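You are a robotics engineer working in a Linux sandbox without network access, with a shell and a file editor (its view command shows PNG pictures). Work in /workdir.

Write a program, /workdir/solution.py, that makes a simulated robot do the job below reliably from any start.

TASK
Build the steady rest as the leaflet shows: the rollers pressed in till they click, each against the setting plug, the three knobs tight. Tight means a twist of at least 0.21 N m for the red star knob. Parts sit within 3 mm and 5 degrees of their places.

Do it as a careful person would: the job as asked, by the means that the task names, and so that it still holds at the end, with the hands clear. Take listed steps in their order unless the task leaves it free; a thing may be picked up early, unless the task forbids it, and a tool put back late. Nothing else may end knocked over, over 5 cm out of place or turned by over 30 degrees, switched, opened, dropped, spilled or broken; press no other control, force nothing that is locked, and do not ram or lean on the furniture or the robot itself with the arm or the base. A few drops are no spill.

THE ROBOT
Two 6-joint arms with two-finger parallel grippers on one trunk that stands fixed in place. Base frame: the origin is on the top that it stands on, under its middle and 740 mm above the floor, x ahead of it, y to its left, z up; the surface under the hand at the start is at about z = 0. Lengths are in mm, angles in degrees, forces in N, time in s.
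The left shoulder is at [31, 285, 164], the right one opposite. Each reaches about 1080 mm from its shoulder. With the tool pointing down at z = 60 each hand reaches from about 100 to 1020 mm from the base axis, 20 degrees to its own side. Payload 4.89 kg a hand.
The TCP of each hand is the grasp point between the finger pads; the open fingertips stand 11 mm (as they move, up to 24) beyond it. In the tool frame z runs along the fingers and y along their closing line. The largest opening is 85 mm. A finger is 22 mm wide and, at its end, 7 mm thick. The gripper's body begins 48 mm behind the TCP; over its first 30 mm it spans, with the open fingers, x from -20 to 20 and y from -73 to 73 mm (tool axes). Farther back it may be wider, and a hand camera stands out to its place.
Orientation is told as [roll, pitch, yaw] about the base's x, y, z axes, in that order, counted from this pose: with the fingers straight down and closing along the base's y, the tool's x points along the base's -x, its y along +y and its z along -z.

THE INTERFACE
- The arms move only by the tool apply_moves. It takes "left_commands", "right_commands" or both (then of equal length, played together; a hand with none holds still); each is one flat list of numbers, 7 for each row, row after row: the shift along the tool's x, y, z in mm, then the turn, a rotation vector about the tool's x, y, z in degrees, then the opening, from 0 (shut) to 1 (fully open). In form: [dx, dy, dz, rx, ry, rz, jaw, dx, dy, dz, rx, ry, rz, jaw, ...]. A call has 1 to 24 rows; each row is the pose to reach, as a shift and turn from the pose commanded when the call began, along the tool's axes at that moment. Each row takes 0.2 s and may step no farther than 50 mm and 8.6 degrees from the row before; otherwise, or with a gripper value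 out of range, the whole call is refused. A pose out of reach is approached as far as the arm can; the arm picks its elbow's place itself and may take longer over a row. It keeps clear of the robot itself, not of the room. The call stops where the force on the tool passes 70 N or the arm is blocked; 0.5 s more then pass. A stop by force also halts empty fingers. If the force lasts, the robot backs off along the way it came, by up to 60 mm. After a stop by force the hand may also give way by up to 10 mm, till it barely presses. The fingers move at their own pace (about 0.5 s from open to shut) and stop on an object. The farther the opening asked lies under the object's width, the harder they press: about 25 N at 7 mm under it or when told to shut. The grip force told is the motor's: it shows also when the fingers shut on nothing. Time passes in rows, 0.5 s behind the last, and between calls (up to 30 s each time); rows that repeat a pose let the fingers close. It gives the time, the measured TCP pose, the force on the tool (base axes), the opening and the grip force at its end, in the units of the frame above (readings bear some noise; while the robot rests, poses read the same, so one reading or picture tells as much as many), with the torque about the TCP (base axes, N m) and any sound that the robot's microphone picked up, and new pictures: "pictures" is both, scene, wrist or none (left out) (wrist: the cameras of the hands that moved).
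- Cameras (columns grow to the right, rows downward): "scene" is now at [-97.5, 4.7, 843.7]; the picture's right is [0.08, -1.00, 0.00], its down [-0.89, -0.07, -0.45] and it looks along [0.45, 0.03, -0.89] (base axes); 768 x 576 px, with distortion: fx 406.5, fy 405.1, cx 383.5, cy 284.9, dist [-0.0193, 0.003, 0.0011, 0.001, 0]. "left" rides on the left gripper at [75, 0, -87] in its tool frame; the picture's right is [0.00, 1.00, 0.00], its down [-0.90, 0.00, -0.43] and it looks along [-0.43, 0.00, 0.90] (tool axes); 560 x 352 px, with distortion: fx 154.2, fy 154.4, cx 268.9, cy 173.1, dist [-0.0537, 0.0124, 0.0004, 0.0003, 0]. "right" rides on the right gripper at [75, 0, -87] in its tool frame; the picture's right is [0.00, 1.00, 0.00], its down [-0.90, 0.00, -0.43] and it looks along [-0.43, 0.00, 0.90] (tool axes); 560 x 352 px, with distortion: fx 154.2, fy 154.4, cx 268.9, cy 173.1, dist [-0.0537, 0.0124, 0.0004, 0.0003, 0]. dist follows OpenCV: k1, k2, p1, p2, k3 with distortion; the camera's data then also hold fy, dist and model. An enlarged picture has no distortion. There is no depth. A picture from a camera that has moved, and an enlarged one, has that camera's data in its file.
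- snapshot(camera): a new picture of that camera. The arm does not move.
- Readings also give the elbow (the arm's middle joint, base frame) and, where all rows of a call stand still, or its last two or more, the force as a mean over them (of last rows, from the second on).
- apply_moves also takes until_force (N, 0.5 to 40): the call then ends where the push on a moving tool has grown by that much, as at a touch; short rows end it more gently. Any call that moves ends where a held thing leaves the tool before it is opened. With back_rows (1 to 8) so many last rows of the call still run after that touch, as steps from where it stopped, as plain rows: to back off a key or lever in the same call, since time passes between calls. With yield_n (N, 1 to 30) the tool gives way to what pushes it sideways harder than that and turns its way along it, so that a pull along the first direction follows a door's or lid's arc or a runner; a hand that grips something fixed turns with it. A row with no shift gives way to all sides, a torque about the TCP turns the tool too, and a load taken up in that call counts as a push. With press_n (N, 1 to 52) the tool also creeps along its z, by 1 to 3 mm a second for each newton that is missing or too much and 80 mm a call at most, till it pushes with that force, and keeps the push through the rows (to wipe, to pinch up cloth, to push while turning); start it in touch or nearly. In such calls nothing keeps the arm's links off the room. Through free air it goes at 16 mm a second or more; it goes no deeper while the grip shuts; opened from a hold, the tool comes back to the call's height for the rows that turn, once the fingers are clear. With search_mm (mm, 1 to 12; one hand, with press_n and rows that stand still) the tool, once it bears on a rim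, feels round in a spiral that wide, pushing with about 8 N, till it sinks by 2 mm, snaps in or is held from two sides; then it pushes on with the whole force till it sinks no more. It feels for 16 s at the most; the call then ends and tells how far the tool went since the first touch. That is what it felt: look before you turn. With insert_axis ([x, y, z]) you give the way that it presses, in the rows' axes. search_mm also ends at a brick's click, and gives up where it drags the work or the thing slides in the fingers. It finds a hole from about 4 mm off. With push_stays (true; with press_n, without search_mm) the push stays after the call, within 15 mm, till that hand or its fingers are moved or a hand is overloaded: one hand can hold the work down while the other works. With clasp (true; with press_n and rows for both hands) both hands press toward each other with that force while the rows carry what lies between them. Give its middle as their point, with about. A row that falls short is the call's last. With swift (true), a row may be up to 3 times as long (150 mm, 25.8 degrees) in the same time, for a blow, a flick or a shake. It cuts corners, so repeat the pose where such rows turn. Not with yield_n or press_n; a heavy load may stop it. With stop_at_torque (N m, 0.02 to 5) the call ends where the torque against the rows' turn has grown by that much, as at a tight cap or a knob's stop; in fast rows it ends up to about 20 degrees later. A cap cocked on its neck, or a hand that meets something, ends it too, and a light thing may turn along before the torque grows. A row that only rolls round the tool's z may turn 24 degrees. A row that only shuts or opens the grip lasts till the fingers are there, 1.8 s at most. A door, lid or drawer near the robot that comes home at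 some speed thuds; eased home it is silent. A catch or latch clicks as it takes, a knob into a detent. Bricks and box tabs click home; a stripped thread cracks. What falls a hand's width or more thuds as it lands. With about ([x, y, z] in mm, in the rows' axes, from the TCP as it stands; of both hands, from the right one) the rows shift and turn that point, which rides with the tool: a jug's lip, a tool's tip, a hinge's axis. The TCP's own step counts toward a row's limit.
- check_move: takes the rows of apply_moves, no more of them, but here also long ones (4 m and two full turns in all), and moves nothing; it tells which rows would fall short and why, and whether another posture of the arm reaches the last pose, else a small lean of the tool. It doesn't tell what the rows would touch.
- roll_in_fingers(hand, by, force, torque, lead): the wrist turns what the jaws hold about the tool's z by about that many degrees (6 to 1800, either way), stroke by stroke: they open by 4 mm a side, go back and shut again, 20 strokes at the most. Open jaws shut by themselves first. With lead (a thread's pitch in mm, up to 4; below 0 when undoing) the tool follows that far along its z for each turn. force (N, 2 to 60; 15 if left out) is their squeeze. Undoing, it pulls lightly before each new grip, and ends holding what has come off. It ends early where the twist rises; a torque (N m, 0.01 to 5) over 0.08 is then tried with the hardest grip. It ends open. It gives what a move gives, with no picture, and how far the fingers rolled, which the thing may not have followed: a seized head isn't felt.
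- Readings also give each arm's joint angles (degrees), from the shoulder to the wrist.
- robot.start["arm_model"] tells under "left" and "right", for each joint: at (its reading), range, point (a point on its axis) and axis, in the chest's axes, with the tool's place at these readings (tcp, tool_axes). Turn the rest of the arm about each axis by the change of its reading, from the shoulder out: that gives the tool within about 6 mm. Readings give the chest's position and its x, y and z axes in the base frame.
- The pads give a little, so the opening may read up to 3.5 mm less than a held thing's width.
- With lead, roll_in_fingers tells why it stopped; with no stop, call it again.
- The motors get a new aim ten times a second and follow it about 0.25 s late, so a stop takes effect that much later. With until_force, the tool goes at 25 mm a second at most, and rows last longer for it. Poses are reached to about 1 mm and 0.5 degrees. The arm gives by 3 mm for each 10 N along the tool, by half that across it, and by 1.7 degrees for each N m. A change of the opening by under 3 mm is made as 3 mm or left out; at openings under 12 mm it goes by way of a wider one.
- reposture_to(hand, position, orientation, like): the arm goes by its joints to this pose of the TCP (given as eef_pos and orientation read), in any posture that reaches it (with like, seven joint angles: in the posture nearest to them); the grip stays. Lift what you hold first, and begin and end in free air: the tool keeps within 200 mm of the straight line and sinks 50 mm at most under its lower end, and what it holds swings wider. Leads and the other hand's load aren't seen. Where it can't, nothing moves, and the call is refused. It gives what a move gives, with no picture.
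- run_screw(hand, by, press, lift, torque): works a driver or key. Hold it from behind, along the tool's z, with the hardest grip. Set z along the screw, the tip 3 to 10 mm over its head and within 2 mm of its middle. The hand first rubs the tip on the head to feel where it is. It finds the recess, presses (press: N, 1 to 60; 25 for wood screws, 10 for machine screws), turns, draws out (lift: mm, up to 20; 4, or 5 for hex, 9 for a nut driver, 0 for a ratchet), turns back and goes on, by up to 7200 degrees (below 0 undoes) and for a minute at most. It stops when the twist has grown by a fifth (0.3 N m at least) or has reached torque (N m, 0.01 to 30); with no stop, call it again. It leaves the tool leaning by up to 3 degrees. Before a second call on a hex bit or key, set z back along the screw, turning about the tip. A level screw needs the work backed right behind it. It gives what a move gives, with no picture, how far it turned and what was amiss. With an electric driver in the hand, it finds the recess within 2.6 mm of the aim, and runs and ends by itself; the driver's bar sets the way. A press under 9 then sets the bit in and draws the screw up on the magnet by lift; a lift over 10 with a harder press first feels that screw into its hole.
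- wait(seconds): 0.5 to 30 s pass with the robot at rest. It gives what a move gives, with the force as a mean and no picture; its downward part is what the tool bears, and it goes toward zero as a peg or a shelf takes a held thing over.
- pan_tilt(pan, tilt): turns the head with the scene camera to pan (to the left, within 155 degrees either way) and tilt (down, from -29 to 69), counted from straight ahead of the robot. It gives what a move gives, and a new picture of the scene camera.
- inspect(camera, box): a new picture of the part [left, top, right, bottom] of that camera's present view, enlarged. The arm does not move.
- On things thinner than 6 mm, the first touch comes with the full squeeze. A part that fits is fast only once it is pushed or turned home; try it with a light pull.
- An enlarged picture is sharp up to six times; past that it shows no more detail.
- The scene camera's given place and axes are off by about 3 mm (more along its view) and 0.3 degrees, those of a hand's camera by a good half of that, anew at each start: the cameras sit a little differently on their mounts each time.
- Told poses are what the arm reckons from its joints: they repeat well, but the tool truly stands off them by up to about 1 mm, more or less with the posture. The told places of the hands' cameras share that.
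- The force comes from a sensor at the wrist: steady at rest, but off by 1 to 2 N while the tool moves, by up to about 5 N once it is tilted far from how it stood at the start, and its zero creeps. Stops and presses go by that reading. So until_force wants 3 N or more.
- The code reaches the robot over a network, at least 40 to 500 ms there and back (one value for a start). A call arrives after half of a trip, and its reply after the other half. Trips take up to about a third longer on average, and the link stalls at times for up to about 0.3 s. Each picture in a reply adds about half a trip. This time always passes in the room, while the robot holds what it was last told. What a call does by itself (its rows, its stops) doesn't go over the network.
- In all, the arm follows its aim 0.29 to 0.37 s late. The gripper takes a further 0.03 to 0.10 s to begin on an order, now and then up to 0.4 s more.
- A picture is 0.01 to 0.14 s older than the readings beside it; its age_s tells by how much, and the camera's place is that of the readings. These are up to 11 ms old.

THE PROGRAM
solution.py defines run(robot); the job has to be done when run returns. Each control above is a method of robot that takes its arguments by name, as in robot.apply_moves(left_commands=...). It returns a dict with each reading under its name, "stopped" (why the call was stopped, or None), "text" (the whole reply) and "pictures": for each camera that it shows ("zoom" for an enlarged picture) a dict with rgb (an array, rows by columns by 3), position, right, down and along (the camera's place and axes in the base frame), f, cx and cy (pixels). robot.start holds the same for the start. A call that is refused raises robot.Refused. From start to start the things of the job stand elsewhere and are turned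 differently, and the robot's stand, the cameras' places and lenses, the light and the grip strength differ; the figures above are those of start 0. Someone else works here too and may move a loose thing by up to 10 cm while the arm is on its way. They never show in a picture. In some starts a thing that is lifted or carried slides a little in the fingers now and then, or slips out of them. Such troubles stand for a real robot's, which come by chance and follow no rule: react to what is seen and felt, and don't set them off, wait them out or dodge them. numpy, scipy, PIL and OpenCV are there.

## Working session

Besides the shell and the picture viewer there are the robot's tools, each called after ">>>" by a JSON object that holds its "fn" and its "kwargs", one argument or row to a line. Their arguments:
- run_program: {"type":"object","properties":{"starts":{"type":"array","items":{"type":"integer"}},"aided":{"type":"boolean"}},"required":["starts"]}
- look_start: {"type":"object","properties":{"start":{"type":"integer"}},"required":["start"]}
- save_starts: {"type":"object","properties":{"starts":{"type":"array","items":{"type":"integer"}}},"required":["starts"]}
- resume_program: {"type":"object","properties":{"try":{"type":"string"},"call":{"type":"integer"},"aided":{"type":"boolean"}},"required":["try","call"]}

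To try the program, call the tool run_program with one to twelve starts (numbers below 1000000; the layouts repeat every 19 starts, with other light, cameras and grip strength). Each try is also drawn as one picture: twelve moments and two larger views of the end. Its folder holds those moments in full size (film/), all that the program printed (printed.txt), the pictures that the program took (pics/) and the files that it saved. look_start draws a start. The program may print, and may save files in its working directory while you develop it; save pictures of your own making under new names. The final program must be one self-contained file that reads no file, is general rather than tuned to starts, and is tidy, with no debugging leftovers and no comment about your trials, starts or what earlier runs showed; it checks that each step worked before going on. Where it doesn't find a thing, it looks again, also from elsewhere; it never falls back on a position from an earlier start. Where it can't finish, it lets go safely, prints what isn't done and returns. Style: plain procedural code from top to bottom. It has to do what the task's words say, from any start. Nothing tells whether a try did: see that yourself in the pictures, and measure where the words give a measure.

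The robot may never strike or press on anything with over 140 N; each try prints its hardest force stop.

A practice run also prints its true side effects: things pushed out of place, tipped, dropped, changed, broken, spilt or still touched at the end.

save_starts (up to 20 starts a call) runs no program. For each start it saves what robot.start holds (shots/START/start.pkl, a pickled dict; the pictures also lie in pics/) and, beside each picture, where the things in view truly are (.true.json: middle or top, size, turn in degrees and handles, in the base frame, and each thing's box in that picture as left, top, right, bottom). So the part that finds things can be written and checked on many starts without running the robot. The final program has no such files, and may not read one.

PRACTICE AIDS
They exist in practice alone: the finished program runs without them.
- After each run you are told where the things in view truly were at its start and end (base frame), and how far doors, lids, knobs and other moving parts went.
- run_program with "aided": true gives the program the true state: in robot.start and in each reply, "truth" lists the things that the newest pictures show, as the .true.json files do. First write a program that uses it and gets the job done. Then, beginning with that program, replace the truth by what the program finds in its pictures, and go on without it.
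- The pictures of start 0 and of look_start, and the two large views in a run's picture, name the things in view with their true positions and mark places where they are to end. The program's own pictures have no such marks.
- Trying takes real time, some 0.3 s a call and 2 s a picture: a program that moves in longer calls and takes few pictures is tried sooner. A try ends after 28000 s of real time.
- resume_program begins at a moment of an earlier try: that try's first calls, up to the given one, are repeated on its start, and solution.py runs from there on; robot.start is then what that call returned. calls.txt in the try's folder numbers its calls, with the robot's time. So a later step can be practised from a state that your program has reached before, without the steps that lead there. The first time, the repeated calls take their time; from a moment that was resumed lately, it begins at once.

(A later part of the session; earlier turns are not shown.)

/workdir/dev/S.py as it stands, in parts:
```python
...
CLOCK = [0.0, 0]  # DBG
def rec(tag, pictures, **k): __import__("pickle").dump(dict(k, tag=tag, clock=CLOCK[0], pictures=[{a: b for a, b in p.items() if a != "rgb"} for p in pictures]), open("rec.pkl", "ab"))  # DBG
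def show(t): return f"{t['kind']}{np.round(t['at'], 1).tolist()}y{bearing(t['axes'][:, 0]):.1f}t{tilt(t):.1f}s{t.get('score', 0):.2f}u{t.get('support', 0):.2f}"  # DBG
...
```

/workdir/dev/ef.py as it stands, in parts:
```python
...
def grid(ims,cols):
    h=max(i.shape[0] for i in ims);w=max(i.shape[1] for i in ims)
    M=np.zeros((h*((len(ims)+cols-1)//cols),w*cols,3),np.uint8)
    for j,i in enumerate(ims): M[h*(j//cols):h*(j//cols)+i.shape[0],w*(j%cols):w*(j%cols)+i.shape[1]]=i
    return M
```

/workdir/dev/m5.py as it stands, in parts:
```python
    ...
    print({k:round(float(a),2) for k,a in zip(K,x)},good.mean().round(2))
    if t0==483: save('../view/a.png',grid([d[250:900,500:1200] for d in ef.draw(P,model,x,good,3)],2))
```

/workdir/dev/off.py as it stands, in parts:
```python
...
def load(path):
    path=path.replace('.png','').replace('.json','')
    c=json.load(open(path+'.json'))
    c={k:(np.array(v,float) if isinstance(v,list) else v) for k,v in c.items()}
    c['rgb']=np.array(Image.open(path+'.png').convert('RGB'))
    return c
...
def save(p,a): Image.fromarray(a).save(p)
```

>>> {"fn": "run_program", "kwargs": {
  "starts": [0,1,4,5,6,7,9,10,12,13,15,17],
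  "aided": true
}}

```text
start 0: the program ran to its end; ended at 370 s after 306 calls; force stops 0; side effects: steady roller2 on the floor; picture: runs/012_start0/film.png
truly, at the start (base frame, mm): setting plug middle [169.0, -140.0, 26.0], turned -123.0 degrees; slotted arm middle [155.0, -50.0, 7.0], turned -14.0 degrees; slotted arm middle [367.0, 312.0, 7.0], turned 82.0 degrees; slotted arm middle [336.0, 226.0, 7.0], turned -169.0 degrees; bronze roller middle [399.0, -158.0, 12.0], turned -180.0 degrees; red star knob middle [281.0, -125.0, 12.0], turned -56.0 degrees; bronze roller middle [608.0, -177.0, 12.0], turned 46.0 degrees; red star knob middle [324.0, -205.0, 12.0], turned 5.0 degrees; bronze roller middle [417.0, -247.0, 12.0], turned 69.0 degrees; red star knob middle [311.0, -258.0, 12.0], turned -140.0 degrees; leaflet middle [649.0, 110.0, 133.0], turned -87.0 degrees; brass clamp collar middle [380.0, -660.0, 7.0], turned -90.0 degrees
truly, at the end (base frame, mm): setting plug middle [349.0, -216.0, 15.0], turned -88.0 degrees; slotted arm middle [225.0, 48.0, 26.0], turned -29.0 degrees; slotted arm middle [323.0, 91.0, 53.0], turned 100.0 degrees; slotted arm middle [314.0, 100.0, 39.0], turned -54.0 degrees; bronze roller middle [345.0, 133.0, 44.0], turned -125.0 degrees; red star knob middle [340.0, 21.0, 44.0], turned 6.0 degrees; bronze roller middle [608.0, -177.0, 12.0], turned 46.0 degrees; red star knob middle [336.0, -260.0, 12.0], turned 17.0 degrees; bronze roller middle [760.0, 790.0, -729.0], turned -91.0 degrees; red star knob middle [110.0, 186.0, 13.0], turned 147.0 degrees

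start 1: the program ran to its end; ended at 540 s after 315 calls; force stops 0; side effects: none; picture: runs/012_start1/film.png
truly, at the start (base frame, mm): setting plug middle [272.0, -138.0, 26.0], turned -23.0 degrees; slotted arm middle [175.0, 145.0, 7.0], turned -70.0 degrees; slotted arm middle [363.0, 352.0, 7.0], turned -128.0 degrees; slotted arm middle [362.0, 199.0, 7.0], turned -4.0 degrees; bronze roller middle [498.0, -124.0, 12.0], turned 27.0 degrees; red star knob middle [215.0, -57.0, 12.0], turned -95.0 degrees; bronze roller middle [603.0, -256.0, 12.0], turned 119.0 degrees; red star knob middle [373.0, -189.0, 12.0], turned -90.0 degrees; bronze roller middle [492.0, -391.0, 12.0], turned -162.0 degrees; red star knob middle [248.0, -238.0, 12.0], turned 7.0 degrees; leaflet middle [652.0, 30.0, 133.0], turned -92.0 degrees
truly, at the end (base frame, mm): setting plug middle [107.0, -327.0, 15.0], turned -115.0 degrees; slotted arm middle [466.0, -103.0, 13.0], turned 110.0 degrees; slotted arm middle [399.0, 48.0, 39.0], turned -135.0 degrees; slotted arm middle [369.0, 200.0, 7.0], turned -49.0 degrees; bronze roller middle [318.0, -50.0, 44.0], turned -40.0 degrees; red star knob middle [395.0, 40.0, 59.0], turned 146.0 degrees; bronze roller middle [147.0, 395.0, 11.0], turned -54.0 degrees; red star knob middle [356.0, 44.0, 38.0], turned -133.0 degrees; bronze roller middle [492.0, -391.0, 12.0], turned -162.0 degrees; red star knob middle [443.0, 6.0, 47.0], turned 93.0 degrees

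start 4: the program ran to its end; ended at 514 s after 309 calls; force stops 0; side effects: none; picture: runs/012_start4/film.png
truly, at the start (base frame, mm): setting plug middle [197.0, 23.0, 26.0], turned -4.0 degrees; slotted arm middle [148.0, 256.0, 7.0], turned -98.0 degrees; slotted arm middle [406.0, 391.0, 7.0], turned 18.0 degrees; slotted arm middle [370.0, 307.0, 7.0], turned -172.0 degrees; bronze roller middle [390.0, -51.0, 12.0], turned 179.0 degrees; red star knob middle [202.0, -51.0, 12.0], turned -138.0 degrees; bronze roller middle [357.0, -134.0, 12.0], turned -165.0 degrees; red star knob middle [292.0, -123.0, 12.0], turned -160.0 degrees; bronze roller middle [543.0, -128.0, 12.0], turned 98.0 degrees; red star knob middle [251.0, -197.0, 12.0], turned -28.0 degrees; leaflet middle [632.0, 124.0, 133.0], turned -87.0 degrees
truly, at the end (base frame, mm):

start 5: the program ran to its end; ended at 510 s after 335 calls; force stops 1, the hardest at 70 N; side effects: none; picture: runs/012_start5/film.png
truly, at the start (base frame, mm): setting plug middle [135.0, -131.0, 26.0], turned 31.0 degrees; slotted arm middle [85.0, 52.0, 7.0], turned -111.0 degrees; slotted arm middle [252.0, 219.0, 7.0], turned -166.0 degrees; slotted arm middle [373.0, 292.0, 7.0], turned -35.0 degrees; bronze roller middle [413.0, -142.0, 12.0], turned -71.0 degrees; red star knob middle [266.0, -147.0, 12.0], turned 8.0 degrees; bronze roller middle [535.0, -162.0, 12.0], turned 90.0 degrees; red star knob middle [126.0, -227.0, 12.0], turned -177.0 degrees; bronze roller middle [497.0, -292.0, 12.0], turned 111.0 degrees; leaflet middle [552.0, 107.0, 133.0], turned -93.0 degrees
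truly, at the end (base frame, mm): setting plug middle [354.0, 17.0, 58.0], turned -54.0 degrees; slotted arm middle [385.0, 201.0, 7.0], turned 167.0 degrees; slotted arm middle [176.0, 207.0, 7.0], turned 147.0 degrees; slotted arm middle [229.0, -3.0, 39.0], turned 115.0 degrees; bronze roller middle [-51.0, -169.0, 9.0], turned -174.0 degrees; red star knob middle [275.0, 172.0, 15.0], turned 88.0 degrees; bronze roller middle [535.0, -162.0, 12.0], turned 90.0 degrees; red star knob middle [307.0, 21.0, 42.0], turned 140.0 degrees; bronze roller middle [497.0, -292.0, 12.0], turned 111.0 degrees; red star knob middle [245.0, 134.0, 44.0], turned -44.0 degrees

start 6: the program ran to its end; ended at 377 s after 324 calls; force stops 0; side effects: none; picture: runs/012_start6/film.png
truly, at the start (base frame, mm): setting plug middle [263.0, 4.0, 26.0], turned 62.0 degrees; slotted arm middle [163.0, 222.0, 7.0], turned -133.0 degrees; bronze roller middle [432.0, 66.0, 12.0], turned 41.0 degrees; red star knob middle [326.0, -14.0, 12.0], turned -104.0 degrees; bronze roller middle [359.0, 38.0, 12.0], turned 166.0 degrees; red star knob middle [388.0, -36.0, 12.0], turned 44.0 degrees; bronze roller middle [577.0, -129.0, 12.0], turned 153.0 degrees; red star knob middle [315.0, -155.0, 12.0], turned -64.0 degrees; leaflet middle [636.0, 177.0, 133.0], turned -95.0 degrees
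truly, at the end (base frame, mm): setting plug middle [188.0, 26.0, 26.0], turned 56.0 degrees; slotted arm middle [315.0, 270.0, 39.0], turned -27.0 degrees; slotted arm middle [220.0, 27.0, 7.0], turned -92.0 degrees; slotted arm middle [239.0, 468.0, 7.0], turned -108.0 degrees; bronze roller middle [423.0, 209.0, 44.0], turned 14.0 degrees; red star knob middle [340.0, -11.0, 12.0], turned -106.0 degrees; bronze roller middle [251.0, 137.0, 22.0], turned -137.0 degrees; red star knob middle [283.0, 240.0, 44.0], turned -136.0 degrees; bronze roller middle [577.0, -129.0, 12.0], turned 153.0 degrees; red star knob middle [408.0, 182.0, 42.0], turned 54.0 degrees

start 7: the program ran to its end; ended at 496 s after 375 calls; force stops 0; side effects: none; picture: runs/012_start7/film.png
truly, at the start (base frame, mm): setting plug middle [248.0, -152.0, 26.0], turned 60.0 degrees; slotted arm middle [376.0, 248.0, 7.0], turned 127.0 degrees; slotted arm middle [64.0, 91.0, 7.0], turned -94.0 degrees; slotted arm middle [272.0, 339.0, 7.0], turned -68.0 degrees; bronze roller middle [296.0, -193.0, 12.0], turned 98.0 degrees; red star knob middle [305.0, -122.0, 12.0], turned 82.0 degrees; bronze roller middle [350.0, -225.0, 16.0], turned -90.0 degrees; red star knob middle [188.0, -255.0, 12.0], turned 10.0 degrees; bronze roller middle [319.0, -283.0, 12.0], turned -170.0 degrees; red star knob middle [352.0, -371.0, 12.0], turned -137.0 degrees; leaflet middle [559.0, 40.0, 133.0], turned -90.0 degrees; leaflet middle [549.0, -900.0, 133.0], turned -90.0 degrees; brass clamp collar middle [280.0, -660.0, 7.0], turned -90.0 degrees; centre cone middle [180.0, -660.0, 20.0], turned -90.0 degrees
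truly, at the end (base frame, mm): setting plug middle [260.0, 40.0, 44.0], turned 66.0 degrees; slotted arm middle [87.0, -23.0, 7.0], turned 122.0 degrees; slotted arm middle [293.0, 97.0, 39.0], turned 60.0 degrees; slotted arm middle [268.0, 66.0, 53.0], turned -3.0 degrees; bronze roller middle [321.0, 252.0, 12.0], turned -148.0 degrees; red star knob middle [157.0, 283.0, 15.0], turned -176.0 degrees; bronze roller middle [262.0, 92.0, 38.0], turned 122.0 degrees; red star knob middle [198.0, 220.0, 12.0], turned 62.0 degrees; bronze roller middle [238.0, 293.0, 12.0], turned -144.0 degrees; red star knob middle [284.0, 61.0, 70.0], turned 140.0 degrees

start 9: the program ran to its end; ended at 511 s after 379 calls; force stops 0; side effects: none; picture: runs/012_start9/film.png
truly, at the start (base frame, mm): setting plug middle [162.0, -99.0, 26.0], turned 40.0 degrees; slotted arm middle [198.0, 52.0, 7.0], turned -97.0 degrees; slotted arm middle [187.0, 320.0, 7.0], turned 73.0 degrees; slotted arm middle [398.0, 313.0, 7.0], turned 56.0 degrees; bronze roller middle [541.0, -270.0, 12.0], turned 142.0 degrees; red star knob middle [297.0, -218.0, 12.0], turned -83.0 degrees; bronze roller middle [490.0, -267.0, 12.0], turned -153.0 degrees; red star knob middle [357.0, -189.0, 12.0], turned 164.0 degrees; bronze roller middle [561.0, -372.0, 12.0], turned 152.0 degrees; red star knob middle [232.0, -307.0, 12.0], turned 173.0 degrees; leaflet middle [650.0, 17.0, 133.0], turned -91.0 degrees; brass clamp collar middle [380.0, -710.0, 7.0], turned -90.0 degrees
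truly, at the end (base frame, mm): setting plug middle [360.0, -10.0, 44.0], turned 19.0 degrees; slotted arm middle [393.0, 48.0, 39.0], turned 59.0 degrees; slotted arm middle [431.0, -14.0, 39.0], turned 31.0 degrees; slotted arm middle [446.0, 30.0, 39.0], turned -139.0 degrees; bronze roller middle [348.0, -138.0, 16.0], turned 152.0 degrees; red star knob middle [400.0, 19.0, 54.0], turned -78.0 degrees; bronze roller middle [358.0, -37.0, 44.0], turned -65.0 degrees; red star knob middle [394.0, -6.0, 47.0], turned -67.0 degrees; bronze roller middle [328.0, -55.0, 34.0], turned 157.0 degrees; red star knob middle [439.0, 166.0, 15.0], turned 164.0 degrees

start 10: the program ran to its end; ended at 479 s after 362 calls; force stops 0; side effects: none; picture: runs/012_start10/film.png
truly, at the start (base frame, mm): setting plug middle [160.0, -94.0, 26.0], turned -140.0 degrees; slotted arm middle [53.0, 157.0, 7.0], turned 102.0 degrees; slotted arm middle [168.0, 290.0, 7.0], turned -160.0 degrees; slotted arm middle [322.0, 312.0, 7.0], turned -91.0 degrees; bronze roller middle [422.0, -74.0, 12.0], turned -93.0 degrees; red star knob middle [229.0, -62.0, 12.0], turned -43.0 degrees; bronze roller middle [419.0, -170.0, 12.0], turned -168.0 degrees; red star knob middle [205.0, -207.0, 12.0], turned 160.0 degrees; bronze roller middle [550.0, -217.0, 12.0], turned -156.0 degrees; red star knob middle [277.0, -296.0, 12.0], turned 80.0 degrees; leaflet middle [517.0, 174.0, 133.0], turned -93.0 degrees
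truly, at the end (base frame, mm): setting plug middle [260.0, 90.0, 44.0], turned -145.0 degrees; slotted arm middle [292.0, 146.0, 39.0], turned 59.0 degrees; slotted arm middle [365.0, 63.0, 39.0], turned -64.0 degrees; slotted arm middle [336.0, 116.0, 39.0], turned -140.0 degrees; bronze roller middle [306.0, 119.0, 34.0], turned 110.0 degrees; red star knob middle [241.0, -121.0, 13.0], turned 61.0 degrees; bronze roller middle [409.0, 186.0, 11.0], turned -30.0 degrees; red star knob middle [223.0, 127.0, 44.0], turned 128.0 degrees; bronze roller middle [305.0, 236.0, 9.0], turned -1.0 degrees; red star knob middle [308.0, -164.0, 12.0], turned 180.0 degrees

start 12: the program ran to its end; ended at 515 s after 335 calls; force stops 0; side effects: none; picture: runs/012_start12/film.png
truly, at the start (base frame, mm): setting plug middle [323.0, -141.0, 26.0], turned -96.0 degrees; slotted arm middle [175.0, 143.0, 7.0], turned 159.0 degrees; slotted arm middle [465.0, 160.0, 7.0], turned -46.0 degrees; slotted arm middle [304.0, 159.0, 7.0], turned -152.0 degrees; bronze roller middle [444.0, -145.0, 12.0], turned 153.0 degrees; red star knob middle [375.0, -211.0, 12.0], turned -114.0 degrees; bronze roller middle [523.0, -196.0, 12.0], turned 81.0 degrees; red star knob middle [291.0, -228.0, 12.0], turned -11.0 degrees; bronze roller middle [450.0, -325.0, 16.0], turned -90.0 degrees; red star knob middle [354.0, -394.0, 12.0], turned -112.0 degrees; leaflet middle [658.0, 6.0, 133.0], turned -92.0 degrees
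truly, at the end (base frame, mm): setting plug middle [360.0, -10.0, 44.0], turned -103.0 degrees; slotted arm middle [393.0, -67.0, 39.0], turned -60.0 degrees; slotted arm middle [295.0, -10.0, 39.0], turned -180.0 degrees; slotted arm middle [393.0, 48.0, 39.0], turned 59.0 degrees; bronze roller middle [375.0, 17.0, 47.0], turned 122.0 degrees; red star knob middle [340.0, -270.0, 12.0], turned -114.0 degrees; bronze roller middle [450.0, 208.0, 12.0], turned 179.0 degrees; red star knob middle [187.0, 34.0, 13.0], turned -33.0 degrees; bronze roller middle [328.0, 139.0, 12.0], turned 109.0 degrees; red star knob middle [216.0, -51.0, 12.0], turned 25.0 degrees

start 13: the program ran to its end; ended at 522 s after 356 calls; force stops 0; side effects: none; picture: runs/012_start13/film.png
truly, at the start (base frame, mm): setting plug middle [253.0, -279.0, 26.0], turned 25.0 degrees; slotted arm middle [278.0, 177.0, 7.0], turned -102.0 degrees; slotted arm middle [387.0, 172.0, 7.0], turned 158.0 degrees; slotted arm middle [494.0, 236.0, 7.0], turned 14.0 degrees; bronze roller middle [518.0, -183.0, 12.0], turned -135.0 degrees; red star knob middle [191.0, -119.0, 12.0], turned 87.0 degrees; bronze roller middle [408.0, -275.0, 11.0], turned -91.0 degrees; red star knob middle [277.0, -167.0, 12.0], turned -87.0 degrees; bronze roller middle [542.0, -350.0, 12.0], turned 31.0 degrees; red star knob middle [381.0, -330.0, 12.0], turned -29.0 degrees; leaflet middle [659.0, -10.0, 133.0], turned -90.0 degrees; brass clamp collar middle [380.0, -710.0, 7.0], turned -90.0 degrees; centre cone middle [280.0, -710.0, 20.0], turned -90.0 degrees
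truly, at the end (base frame, mm): setting plug middle [360.0, -10.0, 44.0], turned -15.0 degrees; slotted arm middle [252.0, 155.0, 7.0], turned -145.0 degrees; slotted arm middle [393.0, 47.0, 39.0], turned 60.0 degrees; slotted arm middle [421.0, 201.0, 7.0], turned 19.0 degrees; bronze roller middle [452.0, -13.0, 44.0], turned -71.0 degrees; red star knob middle [345.0, -298.0, 13.0], turned 18.0 degrees; bronze roller middle [369.0, 196.0, 11.0], turned -168.0 degrees; red star knob middle [94.0, -73.0, 15.0], turned -4.0 degrees; bronze roller middle [147.0, -169.0, 11.0], turned 85.0 degrees; red star knob middle [355.0, -422.0, 12.0], turned -27.0 degrees

start 15: the program crashed; ended at 306 s after 220 calls; force stops 0; side effects: none; picture: runs/012_start15/film.png
truly, at the start (base frame, mm): setting plug middle [290.0, 12.0, 26.0], turned -42.0 degrees; slotted arm middle [174.0, 189.0, 7.0], turned -64.0 degrees; slotted arm middle [466.0, 384.0, 7.0], turned -53.0 degrees; bronze roller middle [507.0, -68.0, 12.0], turned 171.0 degrees; red star knob middle [384.0, -16.0, 12.0], turned -69.0 degrees; bronze roller middle [409.0, -81.0, 11.0], turned -90.0 degrees; red star knob middle [188.0, 1.0, 12.0], turned 105.0 degrees; bronze roller middle [441.0, -231.0, 12.0], turned 112.0 degrees; red star knob middle [326.0, -77.0, 12.0], turned -85.0 degrees; leaflet middle [668.0, 150.0, 133.0], turned -90.0 degrees; brass clamp collar middle [380.0, -510.0, 7.0], turned -90.0 degrees; centre cone middle [280.0, -510.0, 20.0], turned -90.0 degrees
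truly, at the end (base frame, mm): setting plug middle [360.0, 190.0, 44.0], turned -49.0 degrees; slotted arm middle [170.0, 352.0, 7.0], turned 62.0 degrees; slotted arm middle [393.0, 247.0, 39.0], turned 60.0 degrees; slotted arm middle [293.0, 190.0, 39.0], turned -180.0 degrees; bronze roller middle [507.0, -68.0, 12.0], turned 171.0 degrees; red star knob middle [384.0, -16.0, 12.0], turned -69.0 degrees; bronze roller middle [409.0, -81.0, 11.0], turned -90.0 degrees; red star knob middle [188.0, 1.0, 12.0], turned 105.0 degrees; bronze roller middle [441.0, -231.0, 12.0], turned 112.0 degrees; red star knob middle [326.0, -77.0, 12.0], turned -85.0 degrees; leaflet middle [668.0, 150.0, 133.0], turned -90.0 degrees
Traceback (most recent call last):
  File "solution.py", line 1256, in run
    hand, part = find_part(world, kind)
                 ~~~~~~~~~^^^^^^^^^^^^^
  File "solution.py", line 854, in find_part
    raise Setback(f"the {kind} can't be made out")
<run_path>.Setback: the roller can't be made out

During handling of the above exception, another exception occurred:

Traceback (most recent call last):
  File "solution.py", line 1293, in run
    world["loose"] = [p for p in world["loose"] if p is not part]
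                                                            ^^^^
UnboundLocalError: cannot access local variable 'part' where it is not associated with a value

start 17: the program ran to its end; ended at 455 s after 336 calls; force stops 2, the hardest at 70 N; side effects: none; picture: runs/012_start17/film.png
truly, at the start (base frame, mm): setting plug middle [218.0, -320.0, 26.0], turned 151.0 degrees; slotted arm middle [148.0, -13.0, 7.0], turned -151.0 degrees; slotted arm middle [112.0, 102.0, 7.0], turned -127.0 degrees; slotted arm middle [367.0, 214.0, 7.0], turned 131.0 degrees; bronze roller middle [537.0, -275.0, 12.0], turned 40.0 degrees; red star knob middle [257.0, -262.0, 12.0], turned 83.0 degrees; bronze roller middle [466.0, -271.0, 12.0], turned -93.0 degrees; red star knob middle [332.0, -275.0, 12.0], turned 44.0 degrees; bronze roller middle [378.0, -479.0, 12.0], turned 7.0 degrees; red star knob middle [327.0, -411.0, 12.0], turned 104.0 degrees; leaflet middle [561.0, -1.0, 133.0], turned -86.0 degrees
truly, at the end (base frame, mm): setting plug middle [310.0, -60.0, 44.0], turned 103.0 degrees; slotted arm middle [288.0, -89.0, 42.0], turned 1.0 degrees; slotted arm middle [421.0, 109.0, 11.0], turned 139.0 degrees; slotted arm middle [367.0, 214.0, 7.0], turned 131.0 degrees; bronze roller middle [537.0, -275.0, 12.0], turned 40.0 degrees; red star knob middle [317.0, -402.0, 14.0], turned -113.0 degrees; bronze roller middle [212.0, -191.0, 11.0], turned -137.0 degrees; red star knob middle [50.0, 58.0, 12.0], turned 115.0 degrees; bronze roller middle [378.0, -479.0, 12.0], turned 7.0 degrees; red star knob middle [274.0, 32.0, 44.0], turned 48.0 degrees
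```

```bash
cd /workdir/runs; grep -H "SETBACK\|  ! \|not there" 012_*/log.txt | grep -v "snap\|it sank" | cut -c5-230; tail -12 012_start15/log.txt | cut -c1-250; grep -h " survey" 012_start15/log.txt | head -1
```

```text
start0/log.txt:278   not there knob[322.2, -204.7, 12.0]y0.0t0.0s0.00u0.00
start0/log.txt:341   ! thud None [427.0, 112.4, 148.3]
start0/log.txt:347 SETBACK knob no loose knob is in view
start1/log.txt:130   ! None stopped in row 10 (right hand): the held thing left the tool; the commanded pose is now the measured one [366.7, 185.7, 99.3]
start1/log.txt:134 SETBACK arm the arm slipped out of the fingers
start10/log.txt:181   ! thud None [317.7, 54.5, 123.2]
start12/log.txt:391 SETBACK knob the fingers missed the knob
start12/log.txt:464   ! thud None [216.4, -51.5, 131.3]
start13/log.txt:280   ! thud None [197.0, -46.8, 139.8]
start13/log.txt:409 SETBACK knob the fingers missed the knob
start13/log.txt:474   ! thud None [311.4, -79.5, 143.4]
start15/log.txt:252 SETBACK neither hand can get at the arm
start15/log.txt:289   not there roller[402.2, -79.4, 12.0]y0.0t0.0s0.00u0.00
start15/log.txt:293   not there roller[401.2, -80.8, 12.0]y0.0t0.0s0.00u0.00
start15/log.txt:298   not there roller[401.1, -80.7, 12.0]y0.0t0.0s0.00u0.00
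start15/log.txt:303   not there roller[401.6, -80.2, 12.0]y0.0t0.0s0.00u0.00
start15/log.txt:303 SETBACK roller the roller can't be made out
start17/log.txt:123 SETBACK the arm doesn't go over its stud
start17/log.txt:274   ! thud None [238.1, -244.7, 146.7]
start17/log.txt:302   not there knob[256.5, -260.2, 12.0]y0.0t0.0s0.00u0.00
start17/log.txt:318   ! thud None [321.7, -180.3, 135.0]
start17/log.txt:339   ! None stopped in row 18 (right hand): the force on the tool passed its limit at 70 N (the readings are from after the stop); the commanded pose is now the measured one [567.5, -220.8, 167.5]
start17/log.txt:344 SETBACK roller the hand was stopped on its way
start17/log.txt:387   not there knob[326.2, -408.2, 12.0]y0.0t0.0s0.00u0.00
start17/log.txt:427   ! None stopped in row 24 (right hand): the force on the tool passed its limit at 70 N (the readings are from after the stop); the commanded pose is now the measured one [567.8, -223.4, 166.7]
start17/log.txt:433 SETBACK roller the hand was stopped on its way
start4/log.txt:79   ! thud None [205.1, 209.1, 148.2]
start4/log.txt:182   ! thud stopped in row 5 (right hand): the held thing left the tool; the commanded pose is now the measured one [202.4, 169.2, 80.7]
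start4/log.txt:184 SETBACK arm the arm slipped out of the fingers
start4/log.txt:303   ! thud None [275.7, -31.3, 132.2]
start4/log.txt:354   ! thud None [314.0, 108.6, 143.4]
start4/log.txt:455   ! thud None [424.5, -22.2, 148.1]
start5/log.txt:264   ! thud None [182.9, -31.5, 142.1]
start5/log.txt:299   ! None stopped in row 7 (right hand): the force on the tool passed its limit at 70 N (the readings are from after the stop); the commanded pose is now the measured one [574.1, -117.9, 190.7]
start5/log.txt:301 SETBACK roller the hand was stopped on its way
start5/log.txt:326   ! thud None [220.8, 189.7, 148.1]
start5/log.txt:464   ! thud None [245.0, 134.3, 146.7]
start6/log.txt:62 SETBACK plug the fingers missed the plug
start6/log.txt:186 SETBACK arm neither hand can get at the arm
start6/log.txt:204   ! None stopped in row 5 (left hand): the held thing left the tool; the commanded pose is now the measured one [407.0, 9.9, 83.1]
start6/log.txt:205 SETBACK knob the knob slipped out of the fingers
start6/log.txt:298   ! thud None [251.6, 137.5, 138.7]
start7/log.txt:218   ! thud None [355.1, 106.3, 141.6]
start9/log.txt:293   ! thud None [343.8, -185.7, 123.4]
start9/log.txt:411   ! thud None [415.6, 188.2, 131.5]
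252   no route [490.05, 420.05, 399.95, 18.16, 0.0] [155.63, 325.35, 25.0, -116.0, 0.0] 7 left hand would fall short: row 7, 8 (row 7: the arm would meet the robot's body; short by 92.0 mm and 20.0 degrees; no clear posture reaches the last pose from
252 SETBACK neither hand can get at the arm
268 survey ['frame[360.8, 196.9, 32.0]y0.2t0.0s0.45u0.33', 'leaflet[576.8, 155.5, 0.0]y0.0t0.0s0.86u0.00', 'rack[451.9, -68.1, 7.5]y-0.0t0.0s0.80u0.80', 'arm[170.0, 358.8, 7.0]y64.0t0.0s0.69u0.00', 'roller[378.5, -497.5, 12.0]y0.0t0.0s0.00u0.00', 'ro
289   ident ['roller[404.8, -85.1, 12.0]y0.0t0.0s0.19u0.15', 'roller[404.6, -84.9, 16.0]y0.0t0.0s0.19u0.15', 'roller[409.8, -81.9, 11.0]y-89.5t90.0s0.49u0.33', 'roller[405.2, -84.2, 12.0]y0.0t180.0s0.20u0.17']
289   not there roller[402.2, -79.4, 12.0]y0.0t0.0s0.00u0.00
293   ident ['roller[404.8, -85.6, 12.0]y0.0t0.0s0.18u0.17', 'roller[404.4, -85.6, 16.0]y0.0t0.0s0.18u0.17', 'roller[409.7, -82.0, 11.0]y-90.7t90.0s0.52u0.32', 'roller[405.6, -86.2, 12.0]y0.0t180.0s0.20u0.15']
293   not there roller[401.2, -80.8, 12.0]y0.0t0.0s0.00u0.00
298   ident ['roller[404.9, -85.4, 12.0]y-0.0t0.0s0.18u0.14', 'roller[404.3, -85.1, 16.0]y-0.0t0.0s0.18u0.17', 'roller[409.8, -80.9, 11.0]y-93.0t90.0s0.49u0.38', 'roller[405.4, -84.6, 12.0]y-0.0t180.0s0.20u0.17']
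298   not there roller[401.1, -80.7, 12.0]y0.0t0.0s0.00u0.00
303   ident ['roller[404.8, -85.4, 12.0]y0.0t0.0s0.19u0.18', 'roller[404.3, -85.4, 16.0]y-0.0t0.0s0.19u0.18', 'roller[409.5, -81.9, 11.0]y-89.3t90.0s0.52u0.34', 'roller[405.3, -85.4, 12.0]y0.0t180.0s0.20u0.16']
303   not there roller[401.6, -80.2, 12.0]y0.0t0.0s0.00u0.00
303 SETBACK roller the roller can't be made out
17 survey ['frame[360.7, 196.9, 32.0]y0.3t0.0s0.52u0.35', 'leaflet[576.7, 155.7, 0.0]y0.0t0.0s0.87u0.00', 'rack[451.9, -67.9, 7.5]y0.0t0.0s0.80u0.79', 'plug[291.2, 18.0, 26.0]y0.0t0.0s0.77u0.00', 'arm[173.6, 195.6, 7.0]y-64.0t0.0s0.83u0.00', 'arm[466.4, 393.6, 7.0]y-52.0t0.0s0.69u0.00', 'arm[170.0, 358.8, 7.0]y64.0t0.0s0.69u0.00', 'roller[378.5, -497.6, 12.0]y0.0t0.0s0.00u0.00', 'roller[403.1, -72.7, 12.0]y0.0t0.0s0.00u0.00', 'roller[443.2, -224.0, 12.0]y0.0t0.0s0.00u0.00', 'roller[508.5, -59.7, 12.0]y0.0t0.0s0.00u0.00', 'knob[188.3, 6.8, 12.0]y0.0t0.0s0.00u0.00', 'knob[325.7, -70.1, 12.0]y0.0t0.0s0.00u0.00', 'knob[384.1, -8.9, 12.0]y0.0t0.0s0.00u0.00']
```

```bash
cd /workdir/runs; grep -B9 "SETBACK neither" 012_start15/log.txt | cut -c1-330; echo; grep -B5 "SETBACK the arm doesn" 012_start17/log.txt | cut -c1-250; echo; grep -B3 "neither" 012_start6/log.txt | cut -c1-300; grep -h -B2 "fingers missed" 012_start{6,12,13}/log.txt | cut -c1-200; tail -3 012_start4/log.txt | cut -c1-200
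```

```text
252   no route [490.05, 420.05, 399.95, 18.16, 0.0] [181.93, 379.28, 25.0, 64.0, 0.0] 6 left hand would fall short: row 5, 6, 7 (row 5: the arm would meet the robot's body; short by 19.0 mm and 2.0 degrees; no clear posture reaches the last pose fr
252   no route [490.05, 420.05, 399.95, 18.16, 0.0] [181.93, 379.28, 25.0, 64.0, 0.0] 6 left hand would fall short: row 5, 6, 7 (row 5: the arm would meet the robot's body; short by 64.0 mm and 8.0 degrees; no clear posture reaches the last pose fr
252   no route [490.05, 420.05, 399.95, 18.16, 0.0] [181.93, 379.28, 25.0, 64.0, 0.0] 6 left hand would fall short: row 6, 7 (row 6: the arm would meet the robot's body; short by 98.0 mm and 7.0 degrees; no clear posture reaches the last pose from 
252   no route [490.05, 420.05, 399.95, 18.16, 0.0] [155.63, 325.35, 25.0, 64.0, 0.0] 6 left hand would fall short: row 6, 7 (row 6: the arm would meet the robot's body; short by 91.0 mm and 9.0 degrees; no clear posture reaches the last pose from 
252   no route [490.05, 420.05, 399.95, 18.16, 0.0] [155.63, 325.35, 25.0, 64.0, 0.0] 6 left hand would fall short: row 5, 6, 7 (row 5: the arm would meet the robot's body; short by 54.0 mm and 6.0 degrees; no clear posture reaches the last pose fr
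252   no route [490.05, 420.05, 399.95, 18.16, 0.0] [155.63, 325.35, 25.0, 64.0, 0.0] 6 left hand would fall short: row 6, 7 (row 6: the arm would meet the robot's body; short by 80.0 mm and 6.0 degrees; no clear posture reaches the last pose from 
252   no route [490.05, 420.05, 399.95, 18.16, 0.0] [155.63, 325.35, 25.0, -116.0, 0.0] 7 left hand would fall short: row 6, 7, 8 (row 6: the arm would meet the robot's body; short by 30.0 mm and 8.0 degrees; no clear posture reaches the last pose fr
252   no route [490.05, 420.05, 399.95, 18.16, 0.0] [155.63, 325.35, 25.0, -116.0, 0.0] 7 left hand would fall short: row 5, 6, 7, 8 (row 5: the arm would meet the robot's body; short by 27.0 mm and 8.0 degrees; no clear posture reaches the last pose
252   no route [490.05, 420.05, 399.95, 18.16, 0.0] [155.63, 325.35, 25.0, -116.0, 0.0] 7 left hand would fall short: row 7, 8 (row 7: the arm would meet the robot's body; short by 92.0 mm and 20.0 degrees; no clear posture reaches the last pose from
252 SETBACK neither hand can get at the arm

100   take arm [161.17, -1.81, 25.0, 29.24, 0.0] [0.23, -0.09, 0.0] 22.0 [1.2, 0.0, 0.7]
108   held arm [1.38, 0.91, 0.0] -0.0 0.29 | [1.64, 2.25, 0.38] -0.01 0.79
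116   insert arm [-0.08, -0.62, 24.42] [-0.08, -0.92, 20.92] [0.8, 0.3, -1.6]
116   ! None stopped in row 3 (left hand): it sank and bears again, or is held from two sides; the commanded pose is now the measured one [334.9, -16.2, 62.7]
123   feel [1.62, -1.62, 5.22] [0.8, -0.3, 0.0]
123 SETBACK the arm doesn't go over its stud

186   no route [357.22, 234.5, 164.9, 93.2, 0.0] [229.79, 438.09, 25.0, -108.0, 0.0] 7 left hand would fall short: row 6, 7, 8 (row 6: the arm would meet the robot's body; short by 7.0 mm and 5.0 degrees; no clear posture reaches the last pose fro
186   no route [357.22, 234.5, 164.9, 93.2, 0.0] [229.79, 438.09, 25.0, -108.0, 0.0] 7 left hand would fall short: row 4, 5, 6, 7, 8 (row 4: the arm would meet the robot's body; short by 29.0 mm and 20.0 degrees; no clear posture reaches the last 
186   no route [357.22, 234.5, 164.9, 93.2, 0.0] [229.79, 438.09, 25.0, -108.0, 0.0] 7 left hand would fall short: row 7, 8 (row 7: the arm would meet the robot's body; short by 48.0 mm and 23.0 degrees; no clear posture reaches the last pose from
186 SETBACK arm neither hand can get at the arm
56   ident ['plug[263.0, 3.3, 26.0]y-0.0t0.0s0.57u0.75', 'plug[256.5, -8.2, 15.0]y150.9t90.0s0.29u0.16']
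62   take plug [262.97, 3.31, 53.0, 60.0, 0.0] [-0.17, -0.01, 0.1] 0.0 [0.0, -0.1, 0.6]
62 SETBACK plug the fingers missed the plug
--
383   ident ['knob[374.6, -210.5, 12.0]y48.4t0.0s0.80u0.89', 'knob[374.2, -213.0, 15.0]y30.4t90.0s0.31u0.18', 'knob[375.5, -210.5, 12.0]y44.0t180.0s0.85u0.36']
391   take knob [374.58, -210.49, 34.0, 15.0, 0.0] [-0.68, 0.09, 0.7] 0.0 [0.0, 1.1, -0.1]
391 SETBACK knob the fingers missed the knob
--
401   ident ['knob[381.3, -330.3, 12.0]y60.8t0.0s0.82u0.85', 'knob[384.0, -331.4, 15.0]y109.7t90.0s0.35u0.16', 'knob[382.7, -330.7, 12.0]y61.0t180.0s0.86u0.35']
409   take knob [381.26, -330.34, 34.0, -45.0, 0.0] [-0.16, -0.06, 0.6] 0.0 [-0.2, 0.6, 0.9]
409 SETBACK knob the fingers missed the knob
478   take knob [250.66, -196.84, 34.0, 0.0, 0.0] [0.04, 0.24, -0.4] 30.0 [-0.1, -1.1, 0.6]
492 drop knob [406.8, 137.82, 148.62, 75.57, 30.0] []
503 survey ['frame[360.7, 141.3, 32.0]y0.0t0.0s0.49u0.51', 'leaflet[540.7, 119.4, 0.0]y3.0t0.0s0.79u0.00', 'rack[450.6, -123.4, 7.5]y0.1t0.0s0.78u0.71', 'arm[320.0, -33.6, 7.0]y-84.0t0.0s0.75u0.00', '
```

```bash
cd /workdir/dev; cat > dr.py <<'E'
import pickle,glob,numpy as np
from PIL import Image
def records(run,tags=None):
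    F=sorted(glob.glob(f'/workdir/runs/{run}/pics/*_zoom.png'),key=lambda f:int(f.split('/')[-1].split('_')[0]))
    out=[]
    try: f=open(f'/workdir/runs/{run}/rec.pkl','rb')
    except FileNotFoundError: return out
    while True:
        try: r=pickle.load(f)
        except EOFError: break
        if tags and r['tag'] not in tags: continue
        r['run']=run
        for p in r['pictures']: p['file']=F[p['id']]
        out.append(r)
    return out
def full(r): return [dict(p,rgb=np.array(Image.open(p['file']).convert('RGB'))) for p in r['pictures']]
def allrec(pat,tags): return [r for d in sorted(glob.glob('/workdir/runs/'+pat)) for r in records(d.split('/')[-1],tags)]
E
python - <<'E'
from dr import *
import cv2
from ef import grid
R=allrec('012_*',['drop'])
print(len(R))
for k in ('plug','arm','roller','knob'):
    print(k,[(i,int(r['true']['centre'][2]),r['true']['tilt'],len(r['pictures'])//2) for i,r in enumerate(R) if r['kind']==k])
ims=[]
for i,r in enumerate(R):
    if r['kind']=='knob' and r['true']['tilt']>10 and len(r['pictures'])>=4:
        P=full(r)
        for p in P[1:4:2]:
            im=p['rgb'][:,104:456].copy(); cv2.putText(im,str(i),(5,20),0,0.7,(255,255,0),2); ims.append(cv2.resize(im,None,fx=.6,fy=.6,interpolation=cv2.INTER_AREA))
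Image.fromarray(grid(ims[:32],8)).save('../view/a.png')
E
```

```text
77
plug [(0, 15, 90, 3), (8, 47, 90, 3), (41, 15, 90, 3), (47, 58, 0, 3)]
arm [(1, 39, 0, 3), (2, 44, 18, 3), (3, 53, 0, 3), (9, 13, 172, 3), (10, 39, 0, 3), (16, 39, 2, 3), (17, 39, 180, 3), (28, 7, 180, 3), (29, 7, 0, 3), (35, 42, 161, 3), (36, 11, 90, 3), (42, 7, 0, 3), (43, 39, 180, 3), (48, 7, 0, 3), (49, 7, 180, 3), (50, 39, 0, 3), (55, 7, 180, 3), (56, 39, 0, 3), (61, 7, 0, 2), (62, 53, 0, 3), (69, 39, 0, 3), (70, 39, 0, 3)]
roller [(5, 44, 180, 3), (7, -729, 90, 0), (11, 44, 180, 3), (12, 11, 90, 1), (18, 34, 110, 3), (20, 11, 90, 3), (23, 9, 59, 3), (24, 12, 180, 3), (25, 12, 180, 3), (30, 44, 0, 3), (32, 11, 90, 3), (34, 11, 90, 3), (37, 11, 90, 3), (45, 12, 180, 3), (51, 9, 59, 3), (57, 44, 0, 3), (59, 22, 0, 3), (63, 12, 180, 3), (65, 38, 76, 3), (68, 12, 180, 2), (71, 44, 0, 3), (73, 16, 144, 3), (76, 34, 109, 3)]
knob [(4, 44, 180, 3), (6, 13, 62, 3), (13, 59, 67, 3), (14, 38, 108, 3), (15, 47, 90, 3), (19, 13, 62, 3), (21, 44, 90, 3), (22, 12, 180, 3), (26, 13, 62, 3), (27, 12, 0, 3), (31, 15, 90, 3), (33, 13, 62, 3), (38, 12, 0, 3), (39, 12, 180, 2), (40, 44, 0, 3), (44, 15, 90, 3), (46, 44, 180, 3), (52, 15, 90, 3), (53, 42, 51, 3), (54, 44, 0, 3), (58, 12, 0, 3), (60, 42, 38, 3), (64, 15, 90, 3), (66, 12, 180, 3), (67, 70, 48, 3), (72, 49, 104, 3), (74, 54, 29, 3), (75, 15, 90, 3)]
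```

View /workdir/view/a.png

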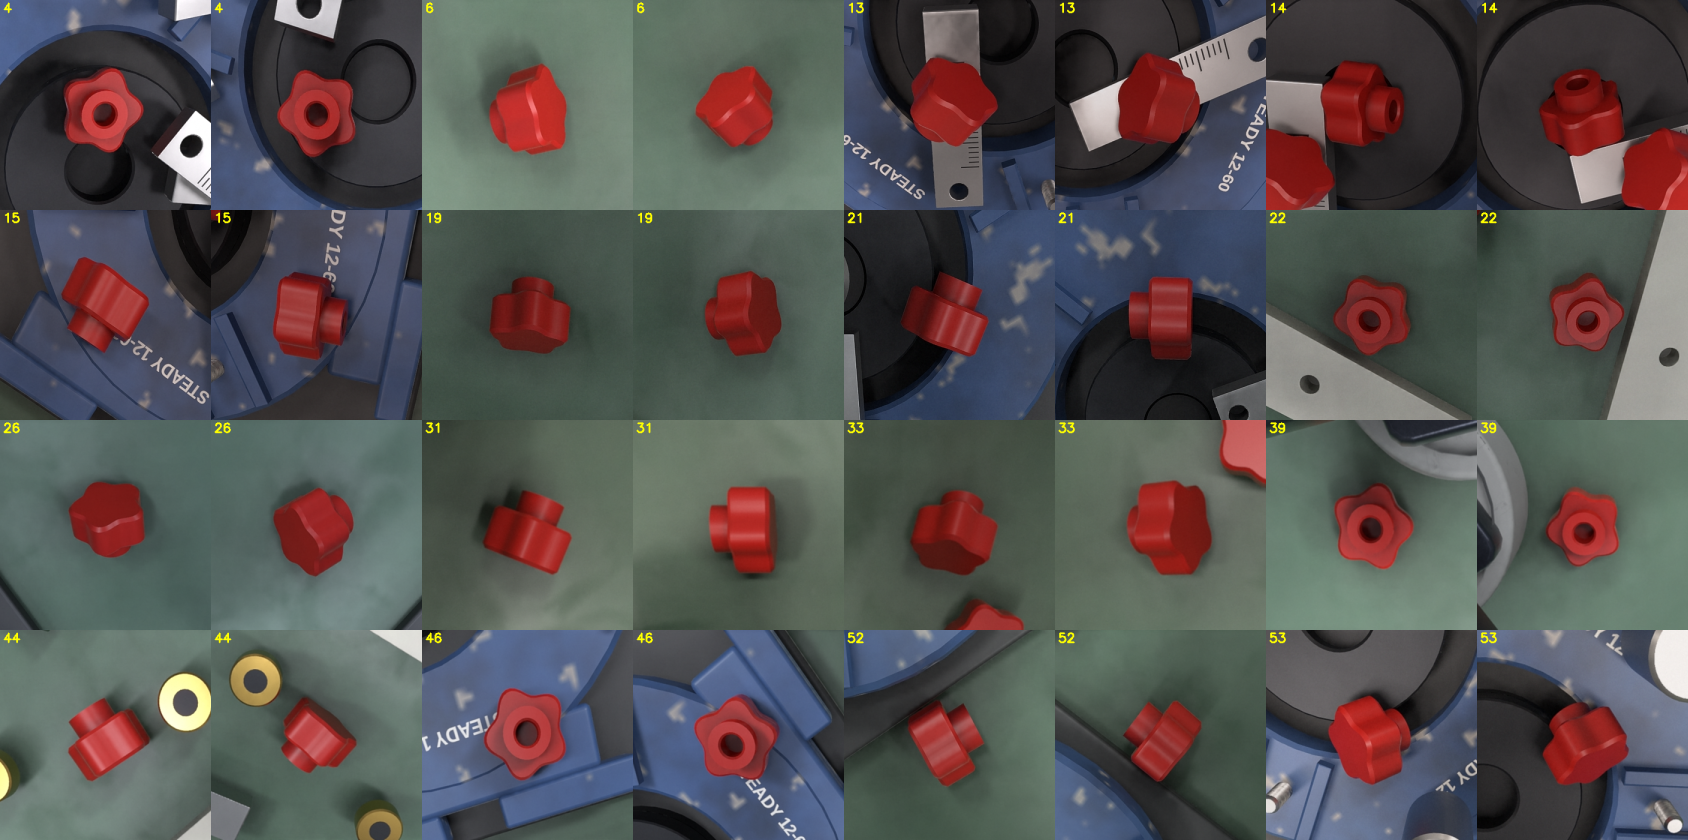

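```bash
cd /workdir/runs; grep "no route" 012_start15/log.txt | grep right | cut -c1-300 | sed -n '1,3p;10,12p;22,24p'; grep "no route" 012_start6/log.txt | grep right | cut -c1-300 | sed -n '1,3p;10,11p'; python - <<'E'
import pickle,numpy as np
s=pickle.load(open('/workdir/shots/15/start.pkl','rb'))
m=s['arm_model']['right']
for k in m: print(k,np.round(m[k],1).tolist())
E
```

```text
232   no route [489.88, -420.05, 400.08, -18.15, 0.0] [168.78, 352.31, 25.0, 64.0, 0.0] 12 right hand would fall short: row 12, 13 (row 12: the arm would meet the other arm; short by 26.0 mm and 2.0 degrees; no clear posture reaches the last pose from
232   no route [489.88, -420.05, 400.08, -18.15, 0.0] [168.78, 352.31, 25.0, 64.0, 0.0] 12 right hand would fall short: row 12, 13 (row 12: the arm would meet the robot's body; short by 24.0 mm and 2.0 degrees; no clear posture reaches the last pose f
232   no route [489.88, -420.05, 400.08, -18.15, 0.0] [168.78, 352.31, 25.0, 64.0, 0.0] 12 right hand would fall short: row 12, 13 (row 12: the arm would meet the other arm; short by 27.0 mm and 2.0 degrees; no clear posture reaches the last pose from
232   no route [489.88, -420.05, 400.08, -18.15, 0.0] [181.93, 379.28, 25.0, 64.0, 0.0] 12 right hand would fall short: row 12, 13 (row 12: the arm would meet the other arm; short by 26.0 mm and 2.0 degrees; no clear posture reaches the last pose from
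232   no route [489.88, -420.05, 400.08, -18.15, 0.0] [181.93, 379.28, 25.0, 64.0, 0.0] 12 right hand would fall short: row 12, 13 (row 12: the arm would meet the other arm; short by 27.0 mm and 2.0 degrees; no clear posture reaches the last pose from
232   no route [489.88, -420.05, 400.08, -18.15, 0.0] [181.93, 379.28, 25.0, 64.0, 0.0] 12 right hand would fall short: row 12, 13 (row 12: the arm would meet the other arm; short by 27.0 mm and 2.0 degrees; no clear posture reaches the last pose from
103   no route [167.55, 61.61, 164.88, 166.5, 0.0] [124.38, 324.96, 99.0, 196.0, 0.0] 5 right hand would fall short: row 5, 6 (row 5: the arm would meet the other arm; short by 29.0 mm and 3.0 degrees; no clear posture reaches the last pose from he
103   no route [167.55, 61.61, 164.88, 166.5, 0.0] [124.38, 324.96, 99.0, 196.0, 0.0] 5 right hand would fall short: row 5, 6 (row 5: the arm would meet the other arm; short by 30.0 mm and 2.0 degrees; no clear posture reaches the last pose from he
103   no route [167.55, 61.61, 164.88, 166.5, 0.0] [124.38, 324.96, 99.0, 196.0, 0.0] 5 right hand would fall short: row 5, 6 (row 5: the arm would meet the other arm; short by 29.0 mm and 6.0 degrees; no clear posture reaches the last pose from he
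146   no route [249.45, 261.53, 165.02, 170.04, 0.0] [233.82, 452.03, 25.0, 72.0, 0.0] 5 right hand would fall short: row 5, 6 (row 5: the arm would meet the robot's body; short by 11.0 mm and 5.0 degrees; no clear posture reaches the last pose from
146   no route [249.45, 261.53, 165.02, 170.04, 0.0] [233.82, 452.03, 25.0, 72.0, 0.0] 5 right hand would fall short: row 5, 6 (row 5: the arm would meet the robot's body; short by 11.0 mm and 3.0 degrees; no clear posture reaches the last pose from
at [-2.0, 2.4, 0.0, 99.2, 101.6, 90.0, -1.9]
range [[-170.0, 170.0], [-95.0, 112.0], [0.0, 0.0], [2.0, 164.0], [-66.0, 273.0], [-170.0, 170.0], [-175.0, 175.0]]
point [[60.0, -420.0, 0.0], [64.7, -282.1, 0.0], [64.7, -282.1, 0.0], [78.1, -413.6, 424.7], [461.9, -426.7, 345.7], [466.2, -299.8, 345.7], [566.2, -303.2, 245.7]]
axis [[0.0, 0.0, 1.0], [0.0, 1.0, 0.0], [0.0, 0.0, 0.0], [0.0, 1.0, 0.0], [-0.0, -1.0, 0.0], [-1.0, 0.0, -0.0], [0.0, -0.0, -1.0]]Traceback (most recent call last):
  File "<stdin>", line 4, in <module>
    return _wrapfunc(a, 'round', decimals=decimals, out=out)
    return _wrapit(obj, method, *args, **kwds)
    result = getattr(arr, method)(*args, **kwds)
numpy._core._exceptions._UFuncOutputCastingError: Cannot cast ufunc 'multiply' output from dtype('float64') to dtype('bool') with casting rule 'same_kind'
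```

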